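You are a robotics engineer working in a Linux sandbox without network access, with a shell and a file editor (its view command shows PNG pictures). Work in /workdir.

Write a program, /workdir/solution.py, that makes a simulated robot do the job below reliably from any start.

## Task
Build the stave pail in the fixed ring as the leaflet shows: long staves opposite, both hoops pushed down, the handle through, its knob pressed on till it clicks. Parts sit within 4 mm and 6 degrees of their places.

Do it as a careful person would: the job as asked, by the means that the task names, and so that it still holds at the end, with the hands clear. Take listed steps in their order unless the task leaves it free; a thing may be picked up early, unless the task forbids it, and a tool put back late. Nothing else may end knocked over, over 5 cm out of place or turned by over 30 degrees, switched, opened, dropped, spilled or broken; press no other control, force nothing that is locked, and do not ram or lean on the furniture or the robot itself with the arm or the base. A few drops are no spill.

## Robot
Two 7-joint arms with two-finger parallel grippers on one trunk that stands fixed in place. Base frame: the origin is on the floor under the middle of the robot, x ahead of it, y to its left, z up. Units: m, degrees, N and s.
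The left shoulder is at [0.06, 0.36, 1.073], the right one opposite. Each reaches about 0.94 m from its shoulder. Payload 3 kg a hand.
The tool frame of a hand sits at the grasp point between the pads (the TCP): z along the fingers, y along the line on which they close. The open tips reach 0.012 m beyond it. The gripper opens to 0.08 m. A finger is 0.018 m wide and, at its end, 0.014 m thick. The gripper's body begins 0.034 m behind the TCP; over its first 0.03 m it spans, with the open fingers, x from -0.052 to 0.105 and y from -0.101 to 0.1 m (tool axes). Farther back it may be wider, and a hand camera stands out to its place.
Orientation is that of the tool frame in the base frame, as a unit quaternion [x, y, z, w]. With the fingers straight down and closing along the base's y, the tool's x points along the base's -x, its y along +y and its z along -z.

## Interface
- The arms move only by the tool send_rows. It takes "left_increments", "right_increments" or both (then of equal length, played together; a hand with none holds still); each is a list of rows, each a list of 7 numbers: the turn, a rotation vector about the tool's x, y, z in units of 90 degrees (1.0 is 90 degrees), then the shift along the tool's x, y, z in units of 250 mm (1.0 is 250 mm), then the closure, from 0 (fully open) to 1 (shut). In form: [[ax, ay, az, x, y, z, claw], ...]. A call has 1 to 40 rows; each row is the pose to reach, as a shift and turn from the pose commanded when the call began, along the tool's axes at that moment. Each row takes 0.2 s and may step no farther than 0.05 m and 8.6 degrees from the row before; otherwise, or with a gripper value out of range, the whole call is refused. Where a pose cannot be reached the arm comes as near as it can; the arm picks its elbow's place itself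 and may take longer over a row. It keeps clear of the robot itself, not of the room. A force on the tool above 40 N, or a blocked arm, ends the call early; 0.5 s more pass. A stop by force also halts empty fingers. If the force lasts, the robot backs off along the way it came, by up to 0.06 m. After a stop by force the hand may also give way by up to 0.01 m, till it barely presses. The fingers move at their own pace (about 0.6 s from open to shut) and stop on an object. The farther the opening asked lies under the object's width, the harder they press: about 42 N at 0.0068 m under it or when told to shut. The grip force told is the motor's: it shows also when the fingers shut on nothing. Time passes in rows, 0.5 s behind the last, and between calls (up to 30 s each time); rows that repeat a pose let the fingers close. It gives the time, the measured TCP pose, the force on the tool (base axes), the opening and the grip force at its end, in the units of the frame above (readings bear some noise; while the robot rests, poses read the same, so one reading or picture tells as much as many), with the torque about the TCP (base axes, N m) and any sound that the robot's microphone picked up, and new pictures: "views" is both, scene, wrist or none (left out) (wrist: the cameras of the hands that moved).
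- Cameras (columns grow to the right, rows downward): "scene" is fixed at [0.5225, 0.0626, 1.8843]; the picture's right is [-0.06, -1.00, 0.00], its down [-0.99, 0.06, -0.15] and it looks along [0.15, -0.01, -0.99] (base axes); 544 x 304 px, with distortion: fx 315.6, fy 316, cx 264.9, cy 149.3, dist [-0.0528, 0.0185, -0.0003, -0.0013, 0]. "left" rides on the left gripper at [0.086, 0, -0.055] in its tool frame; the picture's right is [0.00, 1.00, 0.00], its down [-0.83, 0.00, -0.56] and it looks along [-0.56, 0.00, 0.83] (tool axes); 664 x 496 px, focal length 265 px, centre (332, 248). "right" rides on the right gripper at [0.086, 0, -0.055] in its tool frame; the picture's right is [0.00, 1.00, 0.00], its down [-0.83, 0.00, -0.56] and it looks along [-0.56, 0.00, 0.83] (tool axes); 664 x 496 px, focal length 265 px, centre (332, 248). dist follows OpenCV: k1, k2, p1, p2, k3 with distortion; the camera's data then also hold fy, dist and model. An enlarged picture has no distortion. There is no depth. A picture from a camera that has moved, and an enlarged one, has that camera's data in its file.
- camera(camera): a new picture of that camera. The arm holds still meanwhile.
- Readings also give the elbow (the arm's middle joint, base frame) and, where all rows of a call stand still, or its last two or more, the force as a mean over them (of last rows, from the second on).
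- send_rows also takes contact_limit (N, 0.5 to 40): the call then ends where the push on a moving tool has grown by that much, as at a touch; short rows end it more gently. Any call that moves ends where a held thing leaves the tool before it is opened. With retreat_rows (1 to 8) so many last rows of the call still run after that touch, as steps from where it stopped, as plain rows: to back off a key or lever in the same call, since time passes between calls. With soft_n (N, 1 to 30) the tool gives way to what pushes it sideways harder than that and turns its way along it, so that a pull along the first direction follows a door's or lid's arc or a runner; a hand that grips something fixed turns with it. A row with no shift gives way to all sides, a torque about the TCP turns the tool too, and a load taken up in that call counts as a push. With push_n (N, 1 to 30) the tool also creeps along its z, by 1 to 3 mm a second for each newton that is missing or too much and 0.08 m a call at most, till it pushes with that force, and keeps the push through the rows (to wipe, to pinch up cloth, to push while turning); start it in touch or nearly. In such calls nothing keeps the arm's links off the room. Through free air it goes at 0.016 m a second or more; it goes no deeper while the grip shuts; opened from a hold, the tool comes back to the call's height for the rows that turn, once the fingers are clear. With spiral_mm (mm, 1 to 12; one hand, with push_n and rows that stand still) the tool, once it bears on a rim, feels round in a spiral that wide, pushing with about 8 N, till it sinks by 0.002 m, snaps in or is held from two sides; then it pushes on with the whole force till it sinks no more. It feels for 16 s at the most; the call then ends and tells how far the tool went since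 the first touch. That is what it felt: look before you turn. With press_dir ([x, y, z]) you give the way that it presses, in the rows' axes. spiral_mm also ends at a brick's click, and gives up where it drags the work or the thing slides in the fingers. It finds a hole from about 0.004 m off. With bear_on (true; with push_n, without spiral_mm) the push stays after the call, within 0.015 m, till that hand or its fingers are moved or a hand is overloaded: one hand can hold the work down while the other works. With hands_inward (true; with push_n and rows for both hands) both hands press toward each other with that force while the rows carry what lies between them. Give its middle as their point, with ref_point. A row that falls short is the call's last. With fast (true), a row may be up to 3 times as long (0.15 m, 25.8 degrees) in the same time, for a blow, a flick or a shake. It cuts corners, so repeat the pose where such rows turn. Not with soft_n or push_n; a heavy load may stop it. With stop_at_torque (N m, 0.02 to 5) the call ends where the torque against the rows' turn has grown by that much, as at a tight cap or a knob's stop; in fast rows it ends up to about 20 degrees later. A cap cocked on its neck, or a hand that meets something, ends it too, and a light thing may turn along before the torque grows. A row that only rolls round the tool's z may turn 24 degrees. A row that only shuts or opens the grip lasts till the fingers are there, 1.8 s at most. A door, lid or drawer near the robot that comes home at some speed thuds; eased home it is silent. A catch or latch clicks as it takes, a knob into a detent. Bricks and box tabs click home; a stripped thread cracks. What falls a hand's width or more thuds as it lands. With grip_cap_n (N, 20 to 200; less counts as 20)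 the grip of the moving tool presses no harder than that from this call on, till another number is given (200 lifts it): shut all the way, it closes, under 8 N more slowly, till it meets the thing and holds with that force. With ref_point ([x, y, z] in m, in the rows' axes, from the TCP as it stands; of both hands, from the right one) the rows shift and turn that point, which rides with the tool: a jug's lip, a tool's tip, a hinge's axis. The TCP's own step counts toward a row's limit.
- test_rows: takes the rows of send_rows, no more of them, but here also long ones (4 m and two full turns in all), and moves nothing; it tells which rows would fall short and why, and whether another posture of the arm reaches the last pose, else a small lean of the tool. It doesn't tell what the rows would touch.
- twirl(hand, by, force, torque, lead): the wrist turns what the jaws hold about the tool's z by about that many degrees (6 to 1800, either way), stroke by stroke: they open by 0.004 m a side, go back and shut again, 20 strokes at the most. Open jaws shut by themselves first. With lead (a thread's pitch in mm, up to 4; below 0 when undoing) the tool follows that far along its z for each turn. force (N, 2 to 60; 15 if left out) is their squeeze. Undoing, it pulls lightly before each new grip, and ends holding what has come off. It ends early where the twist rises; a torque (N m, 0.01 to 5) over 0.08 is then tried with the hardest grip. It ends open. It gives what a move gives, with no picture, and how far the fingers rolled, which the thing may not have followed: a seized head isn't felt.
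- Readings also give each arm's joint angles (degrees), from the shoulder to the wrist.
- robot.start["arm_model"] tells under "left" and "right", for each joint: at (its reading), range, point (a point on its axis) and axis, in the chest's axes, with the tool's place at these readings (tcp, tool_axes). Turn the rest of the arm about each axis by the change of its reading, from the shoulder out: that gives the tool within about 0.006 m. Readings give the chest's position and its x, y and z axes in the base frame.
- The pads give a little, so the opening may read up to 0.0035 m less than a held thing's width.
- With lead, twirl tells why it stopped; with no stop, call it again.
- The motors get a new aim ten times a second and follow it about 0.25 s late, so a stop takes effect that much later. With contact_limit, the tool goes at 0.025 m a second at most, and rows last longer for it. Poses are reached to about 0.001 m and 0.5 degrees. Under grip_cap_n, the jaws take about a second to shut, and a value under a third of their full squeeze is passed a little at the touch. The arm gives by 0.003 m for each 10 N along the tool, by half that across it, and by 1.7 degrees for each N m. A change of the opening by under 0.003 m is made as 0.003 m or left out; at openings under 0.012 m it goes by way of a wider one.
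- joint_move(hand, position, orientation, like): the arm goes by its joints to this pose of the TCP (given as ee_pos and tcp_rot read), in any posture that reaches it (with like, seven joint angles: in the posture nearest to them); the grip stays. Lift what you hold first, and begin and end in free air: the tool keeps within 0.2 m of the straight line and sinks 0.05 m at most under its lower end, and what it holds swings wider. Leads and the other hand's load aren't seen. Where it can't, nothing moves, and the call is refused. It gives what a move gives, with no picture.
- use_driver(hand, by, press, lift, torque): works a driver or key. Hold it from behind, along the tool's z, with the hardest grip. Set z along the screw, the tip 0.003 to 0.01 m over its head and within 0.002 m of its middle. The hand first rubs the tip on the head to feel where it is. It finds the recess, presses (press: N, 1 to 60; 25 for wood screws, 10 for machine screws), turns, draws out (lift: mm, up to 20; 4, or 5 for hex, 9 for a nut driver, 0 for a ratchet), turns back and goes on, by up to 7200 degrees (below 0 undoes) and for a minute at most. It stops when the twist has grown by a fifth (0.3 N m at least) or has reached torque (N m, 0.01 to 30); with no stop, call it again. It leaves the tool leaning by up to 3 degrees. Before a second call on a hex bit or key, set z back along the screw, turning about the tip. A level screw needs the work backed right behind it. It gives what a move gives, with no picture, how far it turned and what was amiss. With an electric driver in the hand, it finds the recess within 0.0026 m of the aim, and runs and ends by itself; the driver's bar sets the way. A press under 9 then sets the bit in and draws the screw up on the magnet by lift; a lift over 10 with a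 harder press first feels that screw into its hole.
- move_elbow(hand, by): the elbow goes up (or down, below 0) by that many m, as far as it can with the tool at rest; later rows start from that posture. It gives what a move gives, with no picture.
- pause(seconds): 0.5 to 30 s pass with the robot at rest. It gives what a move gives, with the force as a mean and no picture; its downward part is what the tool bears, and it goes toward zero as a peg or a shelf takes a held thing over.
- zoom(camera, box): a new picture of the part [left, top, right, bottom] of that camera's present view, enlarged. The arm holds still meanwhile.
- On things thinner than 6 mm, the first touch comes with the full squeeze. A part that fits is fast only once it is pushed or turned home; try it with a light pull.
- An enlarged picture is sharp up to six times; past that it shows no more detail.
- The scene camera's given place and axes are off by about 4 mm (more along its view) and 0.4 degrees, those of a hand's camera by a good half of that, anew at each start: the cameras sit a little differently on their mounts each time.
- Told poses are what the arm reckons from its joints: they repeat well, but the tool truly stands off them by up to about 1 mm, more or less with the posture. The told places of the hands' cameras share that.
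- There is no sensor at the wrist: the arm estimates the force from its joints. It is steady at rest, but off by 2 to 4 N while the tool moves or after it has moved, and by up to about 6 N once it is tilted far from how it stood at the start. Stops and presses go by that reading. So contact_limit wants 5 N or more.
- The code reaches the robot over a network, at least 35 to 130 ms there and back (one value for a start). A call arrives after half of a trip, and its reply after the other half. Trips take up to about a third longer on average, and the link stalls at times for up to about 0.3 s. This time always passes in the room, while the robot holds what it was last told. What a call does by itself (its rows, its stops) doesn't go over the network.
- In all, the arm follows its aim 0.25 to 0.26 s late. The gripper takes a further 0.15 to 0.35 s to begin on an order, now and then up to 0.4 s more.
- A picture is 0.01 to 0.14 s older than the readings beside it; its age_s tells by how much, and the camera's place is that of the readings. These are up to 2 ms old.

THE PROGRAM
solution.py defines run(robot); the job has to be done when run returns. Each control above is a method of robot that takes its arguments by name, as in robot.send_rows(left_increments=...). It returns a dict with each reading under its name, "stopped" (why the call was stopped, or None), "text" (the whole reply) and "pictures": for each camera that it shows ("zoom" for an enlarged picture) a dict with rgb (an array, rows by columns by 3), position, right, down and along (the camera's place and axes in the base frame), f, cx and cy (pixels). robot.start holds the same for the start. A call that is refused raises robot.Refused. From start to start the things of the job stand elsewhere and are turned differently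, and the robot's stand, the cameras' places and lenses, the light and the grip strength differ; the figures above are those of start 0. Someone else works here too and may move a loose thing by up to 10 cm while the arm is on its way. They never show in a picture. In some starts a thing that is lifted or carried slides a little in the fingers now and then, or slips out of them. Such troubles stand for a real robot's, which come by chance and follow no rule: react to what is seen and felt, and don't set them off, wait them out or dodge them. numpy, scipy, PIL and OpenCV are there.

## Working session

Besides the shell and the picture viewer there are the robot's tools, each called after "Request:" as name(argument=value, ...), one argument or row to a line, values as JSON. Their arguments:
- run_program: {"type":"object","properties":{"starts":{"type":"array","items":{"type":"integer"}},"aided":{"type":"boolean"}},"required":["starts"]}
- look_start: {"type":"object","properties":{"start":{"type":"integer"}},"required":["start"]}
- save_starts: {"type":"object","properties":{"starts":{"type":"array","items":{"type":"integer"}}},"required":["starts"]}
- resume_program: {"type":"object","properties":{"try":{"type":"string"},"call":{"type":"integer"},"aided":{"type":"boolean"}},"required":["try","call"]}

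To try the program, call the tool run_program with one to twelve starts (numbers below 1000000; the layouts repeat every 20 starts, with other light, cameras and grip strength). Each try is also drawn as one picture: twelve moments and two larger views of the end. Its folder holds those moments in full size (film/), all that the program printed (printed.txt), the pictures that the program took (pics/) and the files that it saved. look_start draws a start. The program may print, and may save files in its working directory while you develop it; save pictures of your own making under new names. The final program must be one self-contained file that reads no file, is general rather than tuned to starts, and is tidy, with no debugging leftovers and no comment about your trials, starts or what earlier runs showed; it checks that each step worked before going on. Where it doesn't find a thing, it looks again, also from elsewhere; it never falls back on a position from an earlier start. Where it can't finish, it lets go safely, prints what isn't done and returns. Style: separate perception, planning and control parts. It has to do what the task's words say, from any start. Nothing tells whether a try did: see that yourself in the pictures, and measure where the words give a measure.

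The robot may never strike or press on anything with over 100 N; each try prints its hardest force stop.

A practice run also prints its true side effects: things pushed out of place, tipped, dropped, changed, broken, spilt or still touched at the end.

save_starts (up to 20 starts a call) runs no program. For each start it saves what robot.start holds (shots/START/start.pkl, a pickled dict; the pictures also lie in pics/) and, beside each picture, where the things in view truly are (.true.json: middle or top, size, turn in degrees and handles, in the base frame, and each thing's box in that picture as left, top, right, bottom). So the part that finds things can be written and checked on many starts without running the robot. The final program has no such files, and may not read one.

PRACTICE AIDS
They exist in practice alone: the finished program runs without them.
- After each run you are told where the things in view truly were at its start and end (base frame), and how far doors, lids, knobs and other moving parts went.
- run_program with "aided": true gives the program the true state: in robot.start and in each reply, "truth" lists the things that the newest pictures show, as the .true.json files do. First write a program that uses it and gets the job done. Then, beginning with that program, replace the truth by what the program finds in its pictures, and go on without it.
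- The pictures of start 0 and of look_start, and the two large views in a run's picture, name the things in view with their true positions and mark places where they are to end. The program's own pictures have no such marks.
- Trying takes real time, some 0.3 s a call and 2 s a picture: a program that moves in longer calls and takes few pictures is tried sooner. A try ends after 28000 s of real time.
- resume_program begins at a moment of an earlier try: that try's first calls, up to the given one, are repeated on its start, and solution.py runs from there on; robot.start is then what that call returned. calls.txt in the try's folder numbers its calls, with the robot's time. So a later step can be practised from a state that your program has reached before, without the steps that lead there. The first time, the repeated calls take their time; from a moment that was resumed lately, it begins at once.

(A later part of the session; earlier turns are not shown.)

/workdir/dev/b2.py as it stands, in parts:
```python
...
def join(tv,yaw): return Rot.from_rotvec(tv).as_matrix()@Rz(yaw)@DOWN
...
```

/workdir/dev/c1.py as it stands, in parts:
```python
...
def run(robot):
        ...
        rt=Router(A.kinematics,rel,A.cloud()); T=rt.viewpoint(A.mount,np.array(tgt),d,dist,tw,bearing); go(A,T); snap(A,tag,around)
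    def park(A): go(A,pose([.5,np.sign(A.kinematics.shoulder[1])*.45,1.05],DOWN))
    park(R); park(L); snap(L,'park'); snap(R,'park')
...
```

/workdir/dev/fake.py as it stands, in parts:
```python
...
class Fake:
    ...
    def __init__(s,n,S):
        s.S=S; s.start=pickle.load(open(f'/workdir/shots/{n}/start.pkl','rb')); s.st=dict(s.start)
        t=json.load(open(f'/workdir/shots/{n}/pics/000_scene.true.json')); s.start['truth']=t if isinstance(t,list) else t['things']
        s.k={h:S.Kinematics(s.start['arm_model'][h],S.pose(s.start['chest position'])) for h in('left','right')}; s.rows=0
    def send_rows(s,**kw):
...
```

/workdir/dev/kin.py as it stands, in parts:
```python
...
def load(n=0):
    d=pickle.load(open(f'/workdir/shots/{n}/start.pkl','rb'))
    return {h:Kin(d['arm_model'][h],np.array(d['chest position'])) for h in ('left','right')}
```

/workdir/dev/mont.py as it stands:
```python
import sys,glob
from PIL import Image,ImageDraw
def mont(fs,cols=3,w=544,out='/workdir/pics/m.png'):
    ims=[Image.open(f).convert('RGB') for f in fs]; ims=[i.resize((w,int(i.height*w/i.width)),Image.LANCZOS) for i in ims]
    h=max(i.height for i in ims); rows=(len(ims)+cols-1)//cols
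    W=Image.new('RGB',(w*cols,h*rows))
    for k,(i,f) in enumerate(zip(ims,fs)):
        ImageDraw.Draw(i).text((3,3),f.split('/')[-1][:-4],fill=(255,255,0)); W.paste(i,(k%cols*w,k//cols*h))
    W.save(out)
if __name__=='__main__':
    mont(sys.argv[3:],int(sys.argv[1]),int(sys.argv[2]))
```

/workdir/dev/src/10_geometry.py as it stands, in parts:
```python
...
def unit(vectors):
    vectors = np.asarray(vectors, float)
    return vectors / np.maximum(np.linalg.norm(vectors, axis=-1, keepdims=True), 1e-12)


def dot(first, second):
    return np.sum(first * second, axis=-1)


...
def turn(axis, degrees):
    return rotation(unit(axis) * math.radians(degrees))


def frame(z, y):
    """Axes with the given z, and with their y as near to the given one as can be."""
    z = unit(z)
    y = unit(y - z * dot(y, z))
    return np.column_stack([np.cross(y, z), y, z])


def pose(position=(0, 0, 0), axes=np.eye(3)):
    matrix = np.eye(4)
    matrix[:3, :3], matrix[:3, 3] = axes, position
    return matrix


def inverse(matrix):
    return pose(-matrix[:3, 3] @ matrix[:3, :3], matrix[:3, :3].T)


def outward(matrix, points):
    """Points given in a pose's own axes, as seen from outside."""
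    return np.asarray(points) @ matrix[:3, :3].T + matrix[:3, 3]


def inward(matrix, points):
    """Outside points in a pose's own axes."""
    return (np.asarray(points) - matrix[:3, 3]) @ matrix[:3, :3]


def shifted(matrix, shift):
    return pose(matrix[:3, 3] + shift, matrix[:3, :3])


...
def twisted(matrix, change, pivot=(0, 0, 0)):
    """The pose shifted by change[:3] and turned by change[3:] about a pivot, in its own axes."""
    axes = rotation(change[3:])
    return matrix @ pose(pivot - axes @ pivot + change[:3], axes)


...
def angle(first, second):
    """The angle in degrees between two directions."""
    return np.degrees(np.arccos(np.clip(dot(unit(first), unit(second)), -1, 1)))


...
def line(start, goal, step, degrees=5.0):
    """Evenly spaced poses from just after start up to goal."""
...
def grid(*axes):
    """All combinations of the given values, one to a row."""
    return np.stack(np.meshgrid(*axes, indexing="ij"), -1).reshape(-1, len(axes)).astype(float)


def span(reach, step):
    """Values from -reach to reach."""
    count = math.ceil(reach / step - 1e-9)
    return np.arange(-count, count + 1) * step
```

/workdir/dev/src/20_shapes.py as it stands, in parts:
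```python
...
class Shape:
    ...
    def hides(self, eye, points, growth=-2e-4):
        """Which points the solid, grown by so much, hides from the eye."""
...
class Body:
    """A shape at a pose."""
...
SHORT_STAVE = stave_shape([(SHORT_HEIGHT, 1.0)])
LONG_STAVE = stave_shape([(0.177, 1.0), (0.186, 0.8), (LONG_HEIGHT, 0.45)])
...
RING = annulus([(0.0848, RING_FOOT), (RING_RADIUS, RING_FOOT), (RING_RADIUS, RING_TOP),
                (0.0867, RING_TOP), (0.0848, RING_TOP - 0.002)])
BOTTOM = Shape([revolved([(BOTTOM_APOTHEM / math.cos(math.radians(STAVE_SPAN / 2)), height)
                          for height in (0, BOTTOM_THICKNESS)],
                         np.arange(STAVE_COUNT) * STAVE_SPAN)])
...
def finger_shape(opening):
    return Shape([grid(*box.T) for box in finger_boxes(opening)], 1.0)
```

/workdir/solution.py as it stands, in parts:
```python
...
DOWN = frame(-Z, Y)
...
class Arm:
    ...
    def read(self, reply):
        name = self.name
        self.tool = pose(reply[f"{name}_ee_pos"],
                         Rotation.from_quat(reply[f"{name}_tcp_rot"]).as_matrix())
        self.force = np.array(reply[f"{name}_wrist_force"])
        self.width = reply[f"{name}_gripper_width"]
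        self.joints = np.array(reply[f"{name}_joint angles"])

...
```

Request:
run_program(
  starts=[2],
  aided=true,
)

```text
start 2: the program ran to its end; ended at 163 s after 127 calls; force stops 0; side effects: none; picture: runs/022_start2/film.png
truly, at the start (base frame, m): long stave middle [0.854, -0.263, 0.843], turned -180.0 degrees; short stave middle [0.785, -0.18, 0.81], turned -180.0 degrees; short stave middle [0.785, -0.097, 0.81], turned -180.0 degrees; short stave middle [0.717, -0.263, 0.81], turned -180.0 degrees; short stave middle [0.717, -0.18, 0.81], turned -180.0 degrees; long stave middle [0.854, -0.097, 0.843], turned -180.0 degrees; short stave middle [0.717, -0.097, 0.81], turned -180.0 degrees; short stave middle [0.649, -0.263, 0.81], turned -180.0 degrees; short stave middle [0.649, -0.18, 0.81], turned -180.0 degrees; short stave middle [0.649, -0.097, 0.81], turned -180.0 degrees; broad hoop middle [0.882, 0.308, 0.749], turned -89.0 degrees; narrow hoop middle [0.685, 0.489, 0.746], turned -94.0 degrees; pail handle middle [0.644, 0.134, 0.758], turned 0.0 degrees; handle knob middle [0.639, -0.006, 0.75], turned -2.0 degrees; pail bottom middle [0.81, 0.1, 0.761], turned -90.0 degrees
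truly, at the end (base frame, m): long stave middle [0.854, -0.263, 0.843], turned -180.0 degrees; short stave middle [0.785, -0.18, 0.81], turned -180.0 degrees; short stave middle [0.785, -0.097, 0.81], turned -180.0 degrees; short stave middle [0.717, -0.263, 0.81], turned -180.0 degrees; short stave middle [0.717, -0.18, 0.81], turned -180.0 degrees; long stave middle [0.854, -0.097, 0.843], turned -180.0 degrees; short stave middle [0.717, -0.097, 0.81], turned -180.0 degrees; short stave middle [0.649, -0.263, 0.81], turned -180.0 degrees; short stave middle [0.649, -0.18, 0.81], turned -180.0 degrees; short stave middle [0.649, -0.097, 0.81], turned -180.0 degrees; broad hoop middle [0.882, 0.308, 0.749], turned -89.0 degrees; narrow hoop middle [0.685, 0.489, 0.746], turned -94.0 degrees; pail handle middle [0.644, 0.134, 0.758], turned 0.0 degrees; handle knob middle [0.639, -0.006, 0.75], turned -2.0 degrees
right [ 0.5  -0.45  1.05] tw 12/10 bend 57/57 q3 -7 roll 0/-2
left [0.499 0.45  1.05 ] tw -12/-9 bend 56/57 q3 -10 roll 0/-3
left [0.749 0.292 1.066] tw 19/18 bend 108/108 q3 -2 roll 16/17
left [0.621 0.144 1.009] tw 1/2 bend 41/41 q3 1 roll 29/-29
left [0.761 0.095 0.921] tw 76/76 bend 37/36 q3 1 roll 22/21
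left [0.809 0.141 0.863] tw 42/45 bend 70/68 q3 12 roll 35/24
left [0.774 0.109 0.874] tw -1/2 bend 50/50 q3 6 roll 4/-9
left [0.78  0.136 0.923] tw -75/-68 bend 41/44 q3 14 roll 18/-31
left [0.784 0.085 0.877] tw -114/-107 bend 35/40 q3 14 roll 37/-50
left [0.801 0.096 1.06 ] tw -158/-145 bend 37/42 q3 30 roll 12/-36
left [0.5  0.45 1.05] tw -12/-16 bend 56/57 q3 16 roll 0/5
right [ 0.653 -0.003  1.013] tw -2/-5 bend 48/48 q3 12 roll 7/0
right [0.754 0.086 0.918] tw -84/-84 bend 37/36 q3 1 roll 22/20
right [0.754 0.116 0.854] tw 63/63 bend 52/51 q3 -4 roll 53/-48
right [0.755 0.096 0.868] tw 14/14 bend 56/55 q3 -1 roll 27/-26
right [0.775 0.054 0.918] tw 85/78 bend 37/40 q3 13 roll 20/-34
right [0.794 0.088 0.88 ] tw 181/167 bend 39/44 q3 32 roll 2/-37
right [0.783 0.108 1.005] tw 164/154 bend 41/46 q3 28 roll 13/-41
right [ 0.5  -0.45  1.05] tw 12/15 bend 57/57 q3 14 roll 0/5
right [ 0.746 -0.217  1.077] tw -28/-33 bend 104/102 q3 21 roll 21/7
right [ 0.668 -0.154  1.041] tw -1/-5 bend 67/70 q3 22 roll 25/-32
right [ 0.748 -0.24   1.051] tw 79/70 bend 69/72 q3 31 roll 4/-20
right [ 0.766 -0.161  1.06 ] tw -77/-80 bend 97/96 q3 11 roll 17/9
right [ 0.744 -0.175  1.032] tw 161/145 bend 36/43 q3 45 roll 11/-39
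right [ 0.5   -0.449  1.05 ] tw 12/22 bend 57/58 q3 37 roll 0/14
```

```bash
cd /workdir; sed -i "s/; print(A.name,A.tool.*$//" dev/c1.py; python3 - <<'EOF'
p='dev/c1.py'; s=open(p).read()
s=s.replace("1.05],DOWN))","1.05],DOWN)); q=A.joints[2]; A.read(robot.move_elbow(hand=A.name,by=0.1)); print(q,A.joints[2],end=' | ')")
open(p,'w').write(s)
EOF
cat dev/src/[0-6]*.py dev/c1.py > solution.py; ls runs/022_start2 runs/022_start2/pics | head -20; python3 dev/mont.py 5 400 $(ls runs/022_start2/pics/*.png | tail -n +4 | sed -n '1,8p;11,14p;16,23p')
```

```text
runs/022_start2:
calls.txt
data.pkl
film
film.png
pics
printed.txt
solution.py

runs/022_start2/pics:
000_left.json
000_left.png
000_right.json
000_right.png
000_scene.json
000_scene.png
010_left.json
010_left.png
011_right.json
011_right.png
```

View /workdir/pics/m.png

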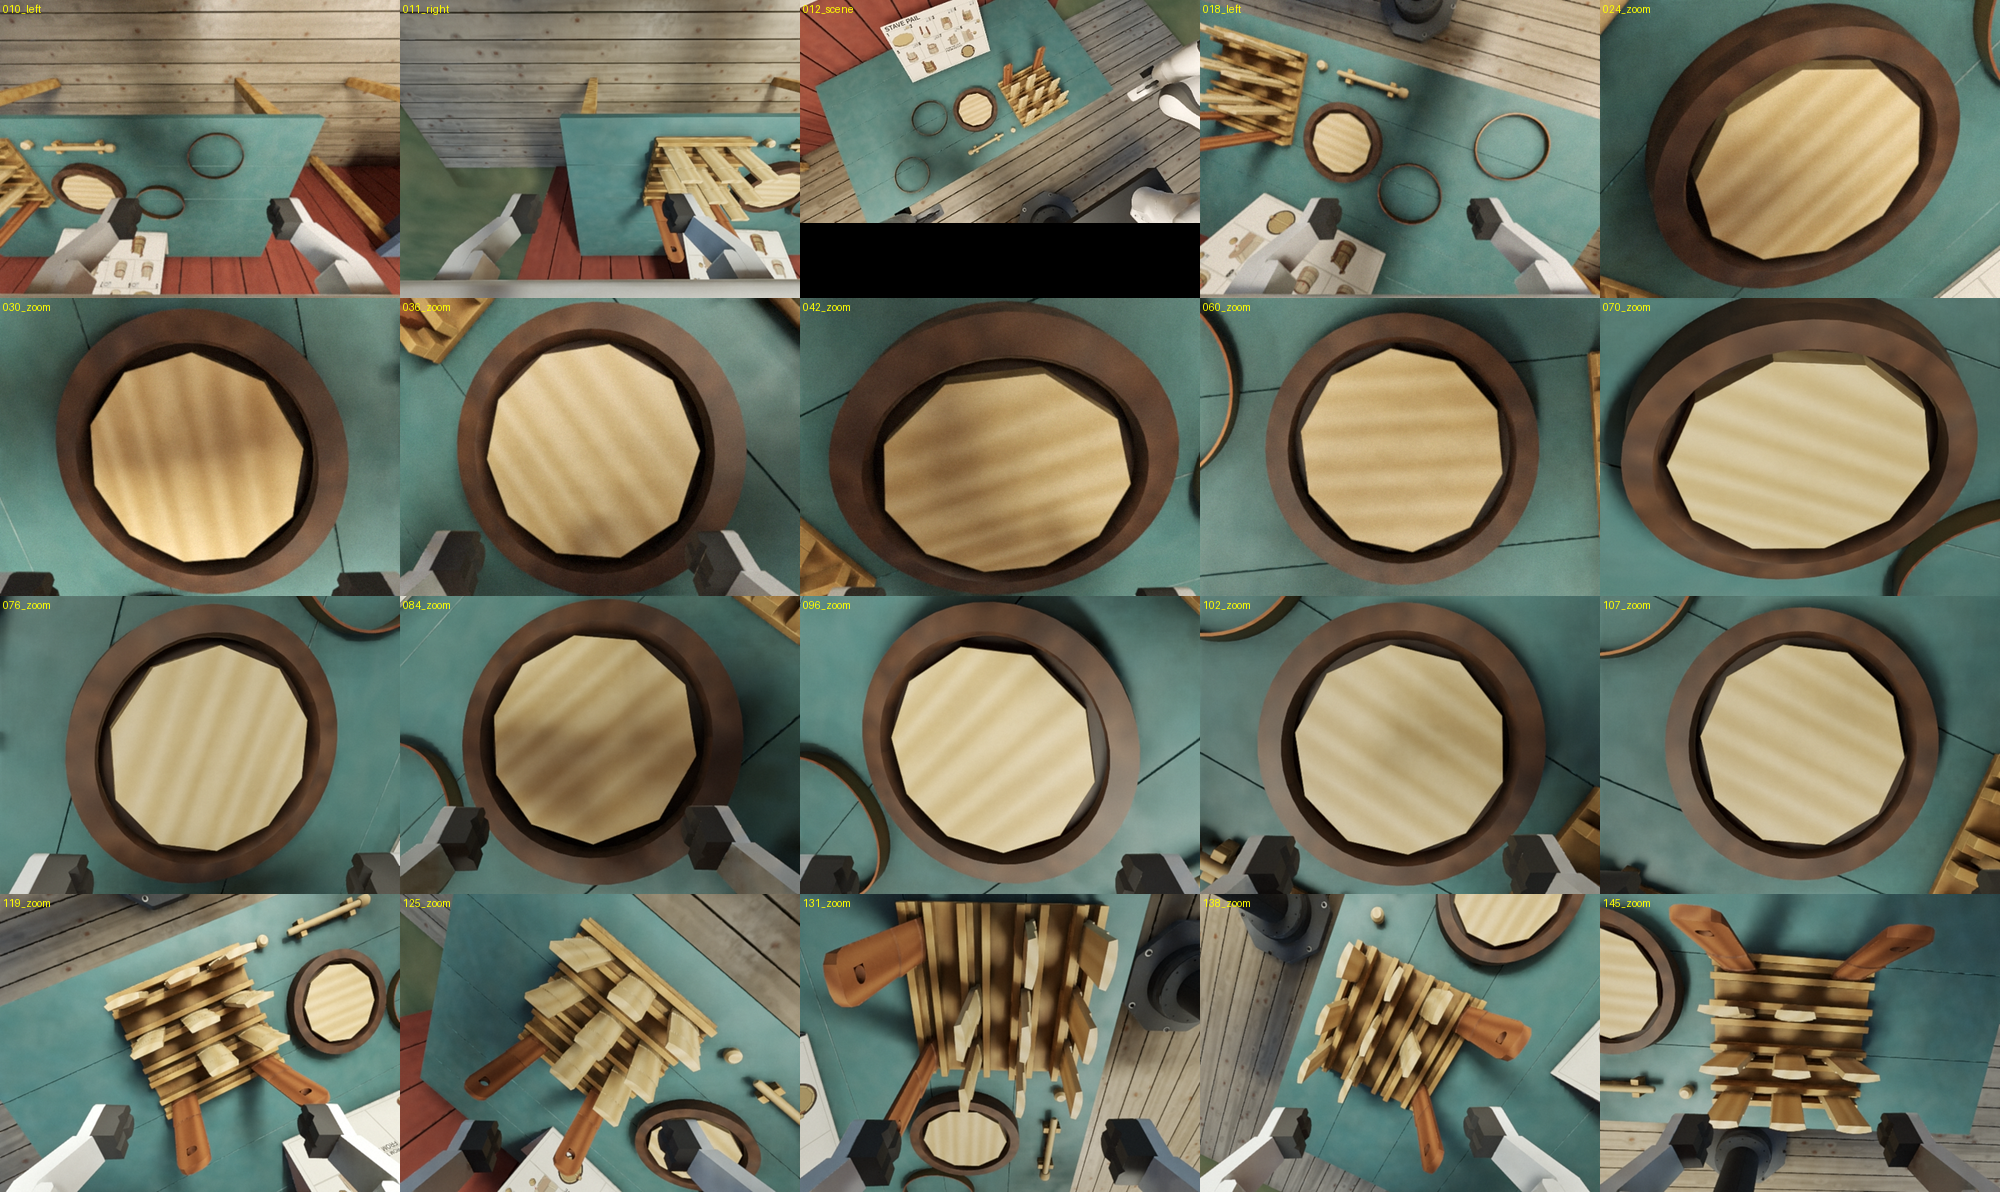

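Request:
run_program(
  starts=[3,4,5,9],
  aided=true,
)

```text
start 3: the program ran to its end; ended at 176 s after 132 calls; force stops 0; side effects: none; picture: runs/023_start3/film.png
truly, at the start (base frame, m): long stave middle [0.854, -0.263, 0.843], turned -180.0 degrees; short stave middle [0.785, -0.18, 0.81], turned -180.0 degrees; short stave middle [0.785, -0.097, 0.81], turned -180.0 degrees; short stave middle [0.717, -0.263, 0.81], turned -180.0 degrees; short stave middle [0.717, -0.18, 0.81], turned -180.0 degrees; long stave middle [0.854, -0.097, 0.843], turned -180.0 degrees; short stave middle [0.717, -0.097, 0.81], turned -180.0 degrees; short stave middle [0.649, -0.263, 0.81], turned -180.0 degrees; short stave middle [0.649, -0.18, 0.81], turned -180.0 degrees; short stave middle [0.649, -0.097, 0.81], turned -180.0 degrees; broad hoop middle [0.876, 0.328, 0.749], turned -88.0 degrees; narrow hoop middle [0.692, 0.483, 0.746], turned -90.0 degrees; pail handle middle [0.644, 0.134, 0.758], turned 0.0 degrees; handle knob middle [0.693, -0.025, 0.75], turned -7.0 degrees; pail bottom middle [0.81, 0.1, 0.761], turned -90.0 degrees
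truly, at the end (base frame, m): long stave middle [0.854, -0.263, 0.843], turned -180.0 degrees; short stave middle [0.785, -0.18, 0.81], turned -180.0 degrees; short stave middle [0.785, -0.097, 0.81], turned -180.0 degrees; short stave middle [0.717, -0.263, 0.81], turned -180.0 degrees; short stave middle [0.717, -0.18, 0.81], turned -180.0 degrees; long stave middle [0.854, -0.097, 0.843], turned -180.0 degrees; short stave middle [0.717, -0.097, 0.81], turned -180.0 degrees; short stave middle [0.649, -0.263, 0.81], turned -180.0 degrees; short stave middle [0.649, -0.18, 0.81], turned -180.0 degrees; short stave middle [0.649, -0.097, 0.81], turned -180.0 degrees; broad hoop middle [0.876, 0.328, 0.749], turned -88.0 degrees; narrow hoop middle [0.692, 0.483, 0.746], turned -90.0 degrees; pail handle middle [0.644, 0.134, 0.758], turned 0.0 degrees; handle knob middle [0.693, -0.025, 0.75], turned -7.0 degrees
-6.0 -6.0 | -12.0 -12.0 | 13.1 13.1 | 14.4 14.4 | 38.1 23.2 |

start 4: the program ran to its end; ended at 169 s after 134 calls; force stops 0; side effects: none; picture: runs/023_start4/film.png
truly, at the start (base frame, m): long stave middle [0.854, -0.263, 0.843], turned -180.0 degrees; short stave middle [0.785, -0.18, 0.81], turned -180.0 degrees; short stave middle [0.785, -0.097, 0.81], turned -180.0 degrees; short stave middle [0.717, -0.263, 0.81], turned -180.0 degrees; short stave middle [0.717, -0.18, 0.81], turned -180.0 degrees; long stave middle [0.854, -0.097, 0.843], turned -180.0 degrees; short stave middle [0.717, -0.097, 0.81], turned -180.0 degrees; short stave middle [0.649, -0.263, 0.81], turned -180.0 degrees; short stave middle [0.649, -0.18, 0.81], turned -180.0 degrees; short stave middle [0.649, -0.097, 0.81], turned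 -180.0 degrees; broad hoop middle [0.882, 0.335, 0.749], turned -87.0 degrees; narrow hoop middle [0.686, 0.45, 0.746], turned -98.0 degrees; pail handle middle [0.644, 0.134, 0.758], turned 0.0 degrees; handle knob middle [0.681, 0.003, 0.75], turned 25.0 degrees; pail bottom middle [0.81, 0.1, 0.761], turned -90.0 degrees
truly, at the end (base frame, m): long stave middle [0.854, -0.263, 0.843], turned -180.0 degrees; short stave middle [0.785, -0.18, 0.81], turned -180.0 degrees; short stave middle [0.785, -0.097, 0.81], turned -180.0 degrees; short stave middle [0.717, -0.263, 0.81], turned -180.0 degrees; short stave middle [0.717, -0.18, 0.81], turned -180.0 degrees; long stave middle [0.854, -0.097, 0.843], turned -180.0 degrees; short stave middle [0.717, -0.097, 0.81], turned -180.0 degrees; short stave middle [0.649, -0.263, 0.81], turned -180.0 degrees; short stave middle [0.649, -0.18, 0.81], turned -180.0 degrees; short stave middle [0.649, -0.097, 0.81], turned -180.0 degrees; broad hoop middle [0.882, 0.335, 0.749], turned -87.0 degrees; narrow hoop middle [0.686, 0.45, 0.746], turned -98.0 degrees; pail handle middle [0.644, 0.134, 0.758], turned 0.0 degrees; handle knob middle [0.681, 0.003, 0.75], turned 25.0 degrees
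-6.8 -6.8 | -12.5 -12.5 | 13.2 13.2 | 13.3 13.4 | 35.9 18.2 |

start 5: the program ran to its end; ended at 182 s after 133 calls; force stops 0; side effects: none; picture: runs/023_start5/film.png
truly, at the start (base frame, m): long stave middle [0.854, -0.263, 0.843], turned -180.0 degrees; short stave middle [0.785, -0.18, 0.81], turned -180.0 degrees; short stave middle [0.785, -0.097, 0.81], turned -180.0 degrees; short stave middle [0.717, -0.263, 0.81], turned -180.0 degrees; short stave middle [0.717, -0.18, 0.81], turned -180.0 degrees; long stave middle [0.854, -0.097, 0.843], turned -180.0 degrees; short stave middle [0.717, -0.097, 0.81], turned -180.0 degrees; short stave middle [0.649, -0.263, 0.81], turned -180.0 degrees; short stave middle [0.649, -0.18, 0.81], turned -180.0 degrees; short stave middle [0.649, -0.097, 0.81], turned -180.0 degrees; broad hoop middle [0.925, 0.348, 0.749], turned -99.0 degrees; narrow hoop middle [0.708, 0.396, 0.746], turned -96.0 degrees; pail handle middle [0.644, 0.134, 0.758], turned 0.0 degrees; handle knob middle [0.603, 0.009, 0.75], turned 9.0 degrees; pail bottom middle [0.81, 0.1, 0.761], turned -90.0 degrees
truly, at the end (base frame, m): long stave middle [0.854, -0.263, 0.843], turned -180.0 degrees; short stave middle [0.785, -0.18, 0.81], turned -180.0 degrees; short stave middle [0.785, -0.097, 0.81], turned -180.0 degrees; short stave middle [0.717, -0.263, 0.81], turned -180.0 degrees; short stave middle [0.717, -0.18, 0.81], turned -180.0 degrees; long stave middle [0.854, -0.097, 0.843], turned -180.0 degrees; short stave middle [0.717, -0.097, 0.81], turned -180.0 degrees; short stave middle [0.649, -0.263, 0.81], turned -180.0 degrees; short stave middle [0.649, -0.18, 0.81], turned -180.0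 degrees; short stave middle [0.649, -0.097, 0.81], turned -180.0 degrees; broad hoop middle [0.925, 0.348, 0.749], turned -99.0 degrees; narrow hoop middle [0.708, 0.396, 0.746], turned -96.0 degrees; pail handle middle [0.644, 0.134, 0.758], turned 0.0 degrees; handle knob middle [0.603, 0.009, 0.75], turned 9.0 degrees
-7.9 -7.9 | -14.7 -14.7 | 11.4 11.4 | 12.9 12.9 | 36.6 16.7 |

start 9: the program ran to its end; ended at 169 s after 130 calls; force stops 0; side effects: none; picture: runs/023_start9/film.png
truly, at the start (base frame, m): long stave middle [0.854, -0.263, 0.843], turned -180.0 degrees; short stave middle [0.785, -0.18, 0.81], turned -180.0 degrees; short stave middle [0.785, -0.097, 0.81], turned -180.0 degrees; short stave middle [0.717, -0.263, 0.81], turned -180.0 degrees; short stave middle [0.717, -0.18, 0.81], turned -180.0 degrees; long stave middle [0.854, -0.097, 0.843], turned -180.0 degrees; short stave middle [0.717, -0.097, 0.81], turned -180.0 degrees; short stave middle [0.649, -0.263, 0.81], turned -180.0 degrees; short stave middle [0.649, -0.18, 0.81], turned -180.0 degrees; short stave middle [0.649, -0.097, 0.81], turned -180.0 degrees; broad hoop middle [0.918, 0.333, 0.749], turned -102.0 degrees; narrow hoop middle [0.693, 0.497, 0.746], turned -110.0 degrees; pail handle middle [0.644, 0.134, 0.758], turned 0.0 degrees; handle knob middle [0.63, -0.021, 0.75], turned 0.0 degrees; pail bottom middle [0.81, 0.1, 0.761], turned -90.0 degrees
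truly, at the end (base frame, m): long stave middle [0.854, -0.263, 0.843], turned -180.0 degrees; short stave middle [0.785, -0.18, 0.81], turned -180.0 degrees; short stave middle [0.785, -0.097, 0.81], turned -180.0 degrees; short stave middle [0.717, -0.263, 0.81], turned -180.0 degrees; short stave middle [0.717, -0.18, 0.81], turned -180.0 degrees; long stave middle [0.854, -0.097, 0.843], turned -180.0 degrees; short stave middle [0.717, -0.097, 0.81], turned -180.0 degrees; short stave middle [0.649, -0.263, 0.81], turned -180.0 degrees; short stave middle [0.649, -0.18, 0.81], turned -180.0 degrees; short stave middle [0.649, -0.097, 0.81], turned -180.0 degrees; broad hoop middle [0.918, 0.333, 0.749], turned -102.0 degrees; narrow hoop middle [0.693, 0.497, 0.746], turned -110.0 degrees; pail handle middle [0.644, 0.134, 0.758], turned 0.0 degrees; handle knob middle [0.63, -0.021, 0.75], turned 0.0 degrees
-4.8 -4.8 | -8.8 -8.8 | 22.2 22.2 | 14.2 14.2 | 40.5 29.6 |
```

```bash
cd /workdir/dev/src && cat > 30_views.py <<'EOF'
# ======================================================================================
# Perception: laying shapes over the edges in pictures
# ======================================================================================

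def camera_pose(picture):
    """The camera's told pose: x to the picture's right, y downward, z along the view."""
    return pose(picture["position"], frame(picture["along"], np.array(picture["down"])))


def sampled(image, pixels):
    """The image's channels at (column, row) places of shape (n, m, 2); zero outside it."""
    pixels = np.asarray(pixels, np.float32)
    return np.concatenate([cv2.remap(image, part, None, cv2.INTER_LINEAR)
                           for part in np.array_split(pixels, len(pixels) // 30000 + 1)])


def slopes_of(image, blur):
    smooth = cv2.GaussianBlur(image, (0, 0), blur)
    return [cv2.Sobel(smooth, -1, dx, 1 - dx, scale=1 / 8) for dx in (1, 0)]


class View:
    """A picture with its camera, and the bodies that rode in front of the lens."""

    def __init__(self, picture, correction=np.eye(4), fingers=None, carried=()):
        rgb = np.ascontiguousarray(picture["rgb"], np.uint8)
        self.focal = np.array([picture["f"], picture.get("fy", picture["f"])])
        self.centre = np.array([picture["cx"], picture["cy"]]) - 0.5
        if np.any(picture.get("dist", 0)):
            matrix = np.vstack([np.column_stack([np.diag(self.focal), self.centre]), Z])
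            rgb = cv2.undistort(rgb, matrix, np.array(picture["dist"]))
        self.size = np.array(rgb.shape[1::-1])
        self.pose = camera_pose(picture) @ correction
        self.fingers, self.carried = fingers, list(carried)
        self.lab = cv2.cvtColor(rgb.astype(np.float32) / 255, cv2.COLOR_RGB2Lab)
        self.slopes = slopes_of(self.lab, 1.0)
        self._grains = {}

    def project(self, points):
        """The pixels of points, and the size of a pixel there."""
        local = inward(self.pose, points)
        depths = np.maximum(local[..., 2:], 0.01)
        return self.centre + self.focal * local[..., :2] / depths, depths[..., 0] / self.focal[0]

    def shows(self, points, others=()):
        """Which points lie in the picture with nothing in front of them."""
        pixels = self.project(points)[0]
        seen = np.all((pixels > 3) & (pixels < self.size - 4), axis=1)
        blockers = [(body, -2e-4) for body in others] + [(body, 0.002) for body in self.carried]
        if self.fingers:
            seen &= (inward(self.pose, points) @ [0, 1, -0.8]) < 0
            blockers.append((self.fingers, 0.001))
        eye = self.pose[:3, 3]
        for body, growth in blockers:
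            ahead = body.middle - eye
            near = seen & (np.linalg.norm(np.cross(unit(points - eye), ahead), axis=1)
                           < body.shape.radius + 0.004)
            if near.any():
                seen[near] = ~body.shape.hides(inward(body.pose, eye),
                                               inward(body.pose, points[near]), growth)
        return seen

    def edges_of(self, body, others=(), outline=False):
        """The indices of the body's edge samples that should show here."""
        shape = body.shape
        rays = unit(inward(body.pose, self.pose[:3, 3]) - shape.points)
        facing = dot(shape.normals, rays[:, None]) > 0
        showing = facing[:, 0] != facing[:, 1]
        if not outline:
            showing |= shape.sharp & facing.all(axis=1)
        indices = np.flatnonzero(showing & (np.abs(dot(rays, shape.tangents)) < 0.97))
        return indices[self.shows(outward(body.pose, shape.points[indices]), [body, *others])]

    def normals_of(self, body, indices):
        """The pixels of edge samples, the directions across the edges, and the pixel size."""
        points = outward(body.pose, body.shape.points[indices])
        pixels, scales = self.project(points)
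        ahead = self.project(points + 1e-4 * body.shape.tangents[indices] @ body.pose[:3, :3].T)[0]
        return pixels, unit(ahead - pixels)[:, ::-1] * [1, -1], scales

    def tint(self):
        """The colours with their brightness taken out."""
        return cv2.GaussianBlur(self.lab[..., 1:] / (self.lab[..., :1] + 16), (0, 0), 0.7)

    def foreground(self, table_tint):
        """From 0 where the picture has the table's colour to 1 where it has another."""
        along = self.tint() @ unit(table_tint).astype(np.float32) / np.linalg.norm(table_tint)
        return np.clip(0.6 - along, 0, 1).astype(np.float32)

    def grain(self, blur, table_tint=None):
        """How clearly the edges run one way, as a vector at twice their angle.

        With the table's tint, only borders between the table and other things count.
        """
        key = (round(math.log2(blur) * 2), table_tint is None)
        if key not in self._grains:
            if table_tint is None:
                (across, down), floor = self.slopes, 1.5
            else:
                across, down = (s[..., None] for s in slopes_of(self.foreground(table_tint), 0.8))
                floor = 0.06
            xx, yy, xy = dot(across, across), dot(down, down), dot(across, down)
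            grain = np.dstack([xx - yy, 2 * xy]) / (xx + yy + floor ** 2)[..., None]
            self._grains[key] = cv2.GaussianBlur(grain, (0, 0), 2 ** (key[0] / 2))
        return self._grains[key]

    def match(self, body, others, reach):
        """For the body's showing edge samples, the picture's likeliest edge within reach."""
        indices = self.edges_of(body, others)
        if not len(indices):
            return Matches(self, *(np.zeros(s) for s in ((0, 3), (0, 2), (0, 2), 0, 0, 0)))
        pixels, normals, scales = self.normals_of(body, indices)
        reaches = np.maximum(reach / scales, 1.5)[:, None]
        offsets = span(reaches.max() + 1, 0.5)
        places = pixels[:, None] + offsets[:, None] * normals[:, None]
        across, down = (sampled(slope, places) for slope in self.slopes)
        nx, ny = normals.T[..., None, None]
        strengths = (np.linalg.norm(across * nx + down * ny, axis=2)
                     - 0.7 * np.linalg.norm(down * nx - across * ny, axis=2))
        before, middle, after = strengths[:, :-2], strengths[:, 1:-1], strengths[:, 2:]
        offsets = offsets[1:-1]
        peaks = (middle >= before) & (middle > after) & (middle > 0.5) & (np.abs(offsets) <= reaches)
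        merits = peaks * np.sqrt(np.maximum(middle, 0)) * np.exp(-(offsets / reaches) ** 2)
        best = np.arange(len(indices)), merits.argmax(axis=1)
        bend = np.minimum(before[best] - 2 * middle[best] + after[best], -1e-6)
        found = offsets[best[1]] + np.clip(0.25 * (before[best] - after[best]) / bend, -0.25, 0.25)
        weights = peaks[best] * middle[best] ** 2 / (middle[best] ** 2 + 1.5 ** 2)
        return Matches(self, body.shape.points[indices], pixels + found[:, None] * normals,
                       normals, scales, weights, found * scales)


@dataclass
class Matches:
    """Points of a shape, with the edges in a view that they should lie on."""
    view: View
    points: np.ndarray
    pixels: np.ndarray
    normals: np.ndarray
    scales: np.ndarray
    weights: np.ndarray
    offsets: np.ndarray

    def misses(self, body_pose):
        """How far the points lie beside their edges, in metres, with the shape at that pose."""
        pixels = self.view.project(outward(body_pose, self.points))[0]
        return dot(pixels - self.pixels, self.normals) * self.scales


def search(views, body, shifts, step, others=(), table_tint=None, samples=90):
    """How well the edges in the views bear the body out, for each shift of it: -1 to 1."""
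    total, count = np.zeros(len(shifts)), 0
    centred = Body(body.shape, shifted(body.pose, shifts.mean(axis=0)))
    for view in views:
        indices = view.edges_of(centred, others, outline=table_tint is not None)
        indices = indices[::len(indices) // samples + 1]
        if len(indices) < 8:
            continue
        _, normals, scales = view.normals_of(centred, indices)
        doubled = np.column_stack([normals[:, 0] ** 2 - normals[:, 1] ** 2, 2 * normals.prod(axis=1)])
        grain = view.grain(max(0.4 * step / scales.mean(), 0.5), table_tint)
        points = outward(body.pose, body.shape.points[indices])
        total += dot(sampled(grain, view.project(points + shifts[:, None])[0]), doubled).sum(axis=1)
        count += len(indices)
    return total / max(count, 0.3 * samples)


def align(pairs_at, slack, others, reach):
    """The parameters that lay bodies best over their views.

    pairs_at(parameters) lists (view, body) pairs. The parameters are expected to be zero,
    give or take their slack.
    """
    slack = np.asarray(slack, float)
    free = np.diag(slack)[:, slack > 0]
    state = np.zeros(free.shape[1])
    for width in np.maximum(reach * np.array([1, 1, 0.6, 0.4, 0.25, 0.15]), 0.0007):
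        matches = [view.match(body, others, width) for view, body in pairs_at(free @ state)]
        weights = np.concatenate([m.weights for m in matches])
        noise = np.maximum(np.concatenate([m.scales for m in matches]) * 0.6, 0.3 * width)

        def misses(trial):
            return np.concatenate([m.misses(body.pose) for m, (_, body)
                                   in zip(matches, pairs_at(free @ trial))]) / noise

        errors = misses(state)
        slopes = np.array([misses(state + 0.01 * d) - errors for d in np.eye(len(state))]) / 0.01
        step = np.zeros(len(state))
        for _ in range(4):
            trust = 0.3 * weights / (1 + (errors + step @ slopes) ** 2)
            step = -np.linalg.solve((slopes * trust) @ slopes.T + np.eye(len(state)),
                                    slopes @ (trust * errors) + state)
        state += step
    return free @ state


def fit(views, body, slack, others=(), pivot=None, reach=0.003):
    """The body where the views show it. The slack is in its own axes, in metres and degrees."""
    pivot = body.shape.middle if pivot is None else pivot

    def moved(change):
        return Body(body.shape, twisted(body.pose, change, pivot))

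    return moved(align(lambda change: [(view, moved(change)) for view in views],
                       np.r_[slack[:3], np.radians(slack[3:])], others, reach))


def support(views, body, others=()):
    """The share of the body's showing edges that the views bear out."""
    matches = [view.match(body, others, 0.0007) for view in views]
    weights = np.concatenate([m.weights for m in matches])
    return weights.sum() / max(len(weights), 25)


EOF
cd /workdir; cat > dev/lib.py <<'EOF'
import glob,pickle,sys,time,json
exec(''.join(open(f).read() for f in sorted(glob.glob('/workdir/dev/src/[0-9]*.py'))))
from PIL import Image
np.set_printoptions(precision=2,suppress=True,linewidth=200)
def data(n): return pickle.load(open(sorted(glob.glob(f'/workdir/runs/*_start{n}/data.pkl'))[-1],'rb'))
def mkview(d,corr=np.eye(4)):
    v=View(d['pic'],corr,Body(finger_shape(d['width']),d['tool']) if 'tool' in d else None); v.rgb=d['pic']['rgb']; return v
def draw(v,bodies,others=(),k=1):
    im=cv2.cvtColor(v.lab,cv2.COLOR_Lab2RGB); im=cv2.resize((im*255).astype(np.uint8),None,fx=k,fy=k,interpolation=cv2.INTER_CUBIC)
    for b in bodies:
        i=v.edges_of(b,[o for o in [*bodies,*others] if o is not b])
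        if len(i):
            for p in (v.normals_of(b,i)[0]+.5)*k-.5: cv2.circle(im,(int(p[0]*16),int(p[1]*16)),10,(255,0,255),-1,cv2.LINE_AA,4)
    return im
def sheet(ims,cols=2,w=None):
    if w: ims=[cv2.resize(i,(w,int(i.shape[0]*w/i.shape[1])),interpolation=cv2.INTER_AREA) for i in ims]
    H=max(i.shape[0] for i in ims); W=max(i.shape[1] for i in ims); out=np.zeros((H*((len(ims)+cols-1)//cols),W*cols,3),np.uint8)
    for k,i in enumerate(ims): out[k//cols*H:k//cols*H+i.shape[0],k%cols*W:k%cols*W+i.shape[1]]=i
    Image.fromarray(out).save('/workdir/pics/m.png')
PAIL=pose([.81,.1,.755])
EOF
cat > /tmp/d.py <<'EOF'
exec(open('/workdir/dev/lib.py').read())
for n in (2,3,4,5,9):
  D=data(n)
  for arm in('left','right'):
    ds=[d for d in D['views'] if d['tag']=='cal' and d['arm']==arm]; vs=[mkview(d) for d in ds]
    ring=Body(RING,PAIL); t=time.time()
    fs=[fit([v],Body(BOTTOM,PAIL),[.005]*3+[.5,.5,2],[ring],reach=.006) for v in vs]
    def cal(vs,nu=.0004):
      def pairs(p):
        C=twisted(np.eye(4),p[6:12]); B=twisted(PAIL,p[:6])
        return [(v,Body(BOTTOM,v.pose@inverse(C)@inverse(v.pose)@shifted(B,p[12+3*k:15+3*k]))) for k,v in enumerate(vs)]
      return align(pairs,[.005]*3+[0,0,.03]+[.002,.002,.003]+[.005]*3+[nu]*3*len(vs),[ring],.006)
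    p=cal(vs)
    print(n,arm,'B',p[:3]*1e3,np.degrees(p[5]).round(2),'C',p[6:9]*1e3,np.degrees(p[9:12]),'nuis',np.abs(p[12:]).max().round(5)*1e3,'%.1fs'%(time.time()-t))
    for sub in ([0,1,4,5],[0,1,2,4,6]):
      p=cal([vs[i] for i in sub]); print('      ','B',p[:3]*1e3,np.degrees(p[5]).round(2),'C',p[6:9]*1e3,np.degrees(p[9:12]))
    if n==2: print(np.array([(f.pose[:3,3]-PAIL[:3,3])*1e3 for f in fs]).T,[round(support([v],f,[ring]),2) for v,f in zip(vs,fs)])
EOF
python3 /tmp/d.py
```

```text
2 left B [1.39 0.27 0.69] 0.03 C [-2.29 -0.69  4.36] [ 0.17 -0.12 -0.07] nuis 0.47 0.2s
       B [1.19 0.24 0.86] -0.01 C [-2.15 -0.52  4.17] [ 0.18 -0.15 -0.04]
       B [1.36 0.38 0.75] 0.01 C [-2.26 -0.54  4.33] [ 0.17 -0.12 -0.05]
[[ 1.23 -2.7  -1.15  0.88  2.9   1.41  0.18]
 [ 2.09  1.24  3.59  2.96  0.24 -3.13 -2.66]
 [ 5.88  4.72  3.76  5.35  5.79  4.68  5.32]] [np.float64(0.9), np.float64(0.81), np.float64(0.99), np.float64(0.94), np.float64(0.87), np.float64(0.99), np.float64(0.99)]
2 right B [-1.06 -0.23 -0.51] -0.02 C [-1.27  0.46 -0.3 ] [0.05 0.04 0.15] nuis 0.3 0.2s
       B [-1.22 -0.35 -0.21] 0.01 C [-1.2   0.76 -0.64] [0.08 0.02 0.12]
       B [-0.87 -0.15 -1.02] 0.01 C [-1.22  0.35  0.31] [0.05 0.02 0.13]
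[[-1.47 -0.05 -1.61 -1.66 -1.58 -0.41 -0.29]
 [ 0.75  0.27 -1.16  0.11 -0.98 -1.18 -1.08]
 [-0.7  -0.38 -1.22 -1.41 -1.26 -1.23 -0.45]] [np.float64(0.93), np.float64(0.93), np.float64(0.99), np.float64(0.83), np.float64(0.94), np.float64(0.99), np.float64(0.99)]
3 left B [-0.09 -0.11 -0.55] -0.0 C [2.05 1.32 0.23] [-0.    0.16  0.05] nuis 0.38 0.2s
       B [-0.15 -0.17 -0.67] -0.05 C [2.23 1.35 0.4 ] [-0.01  0.12  0.09]
       B [-0.12 -0.13 -0.7 ] -0.02 C [2.18 1.31 0.48] [0.   0.14 0.07]
3 right B [-0.98 -1.2  -1.15] 0.02 C [-1.02 -0.37 -1.53] [-0.01  0.18  0.14] nuis 0.31 0.2s
       B [-0.66 -0.98 -2.37] -0.01 C [-1.04 -0.85 -0.41] [0.   0.18 0.15]
       B [-1.05 -1.28 -1.  ] 0.03 C [-1.07 -0.33 -1.69] [-0.01  0.19  0.13]
4 left B [ 0.44 -0.19  0.47] -0.0 C [-0.99 -1.11 -0.29] [ 0.18 -0.41 -0.05] nuis 0.36000000000000004 0.2s
       B [ 0.31 -0.13  0.61] -0.01 C [-1.09 -0.97 -0.43] [ 0.19 -0.4  -0.04]
       B [ 0.47 -0.16  0.45] -0.01 C [-1.03 -1.05 -0.15] [ 0.19 -0.4  -0.04]
4 right B [-0.44  0.88  0.46] 0.01 C [-0.72  0.47  6.45] [ 0.08 -0.05 -0.04] nuis 0.45 0.2s
       B [-1.1   0.32  2.58] 0.02 C [-0.62  1.53  4.34] [ 0.09 -0.07 -0.05]
       B [-0.45  0.89  0.43] -0.02 C [-0.45  0.44  6.55] [ 0.07 -0.1  -0.02]
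5 left B [0.36 0.65 0.66] 0.03 C [-1.46 -1.12  3.1 ] [ 0.16 -0.   -0.15] nuis 0.25999999999999995 0.2s
       B [0.36 0.64 0.51] -0.02 C [-1.4 -1.2  3.2] [ 0.16 -0.02 -0.11]
       B [0.32 0.73 0.8 ] -0.0 C [-1.4  -1.06  2.98] [ 0.16 -0.01 -0.12]
5 right B [-0.14 -1.07 -0.57] 0.07 C [-1.54 -1.13  0.77] [ 0.01 -0.21  0.08] nuis 0.3 0.2s
       B [-0.27 -1.16 -0.41] 0.08 C [-1.4  -0.9   0.51] [ 0.05 -0.22  0.08]
       B [-0.11 -1.1  -0.63] 0.08 C [-1.49 -1.1   0.87] [ 0.02 -0.22  0.08]
9 left B [0.78 1.43 0.9 ] 0.1 C [1.82 0.75 5.61] [ 0.14  0.23 -0.06] nuis 0.32 0.2s
       B [0.64 1.38 1.36] 0.07 C [2.04 1.04 5.18] [ 0.16  0.21 -0.03]
       B [0.75 1.43 0.97] 0.08 C [1.71 0.74 5.58] [ 0.14  0.24 -0.05]
9 right B [-0.51 -1.5  -1.65] -0.16 C [ 0.93 -0.69  0.28] [-0.07 -0.   -0.05] nuis 0.9600000000000001 0.2s
       B [-0.19 -1.36 -2.95] -0.23 C [ 1.31 -1.07  1.23] [-0.01 -0.06  0.02]
       B [-0.69 -1.69 -1.11] -0.15 C [ 1.03 -0.58 -0.28] [-0.07 -0.01 -0.03]
```

```bash
cd /workdir; cat > /tmp/d.py <<'EOF'
exec(open('/workdir/dev/lib.py').read())
D=data(3); ds=[d for d in D['views'] if d['tag']=='rack']; vs=[mkview(d) for d in ds]
def rack(x,y): return Body(LONG_STAVE if x>.8 else SHORT_STAVE,pose([x+(0.0706 if x>.8 else 0.0728),y,0.748],turn(Z,180)))
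st=[rack(*t['centre'][:2]) for t in D['truth'] if 'stave' in t['name']]
# calibrate
cs=[mkview(d) for d in D['views'] if d['tag']=='cal' and d['arm']=='right']
def pairs(p):
    C=twisted(np.eye(4),p[6:12]); B=twisted(PAIL,p[:6])
    return [(v,Body(BOTTOM,v.pose@inverse(C)@inverse(v.pose)@shifted(B,p[12+3*k:15+3*k]))) for k,v in enumerate(cs)]
p=align(pairs,[.005]*3+[0,0,.03]+[.002,.002,.003]+[.005]*3+[.0004]*21,[Body(RING,PAIL)],.006)
vs=[mkview(d,twisted(np.eye(4),p[6:12])) for d in ds]
for v in vs: v.pose[:3,3]-=p[:3]
v=vs[4]; g=grid(np.arange(.92,.58,-.0005),np.arange(0,-.36,-.0005),[.765]).reshape(680,720,3)
top=sampled(ds[4]['pic']['rgb'],v.project(g)[0])
for x in np.arange(.6,.92,.02): cv2.putText(top,'%.2f'%x,(0,int((.92-x)*2000)),0,.35,(255,255,0)); cv2.line(top,(30,int((.92-x)*2000)),(90,int((.92-x)*2000)),(255,255,0))
for y in np.arange(-.34,0,.02): cv2.putText(top,'%.2f'%-y,(int(-y*2000),10),0,.35,(255,255,0)); cv2.line(top,(int(-y*2000),12),(int(-y*2000),70),(255,255,0))
a=draw(vs[4],st,k=2)[150:830,300:1020]
sheet([top,a],2)
EOF
python3 /tmp/d.py
```

```text
Traceback (most recent call last):
  File "/tmp/d.py", line 13, in <module>
    v=vs[4]; g=grid(np.arange(.92,.58,-.0005),np.arange(0,-.36,-.0005),[.765]).reshape(680,720,3)
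               ~~~~~~~~~~~~~~~~~~~~~~~~~~~~~~~~~~~~~~~~~~~~~~~~~~~~~~~~~~~~~~~~~~~~~~~^^^^^^^^^^^
ValueError: cannot reshape array of size 1470960 into shape (680,720,3)
```

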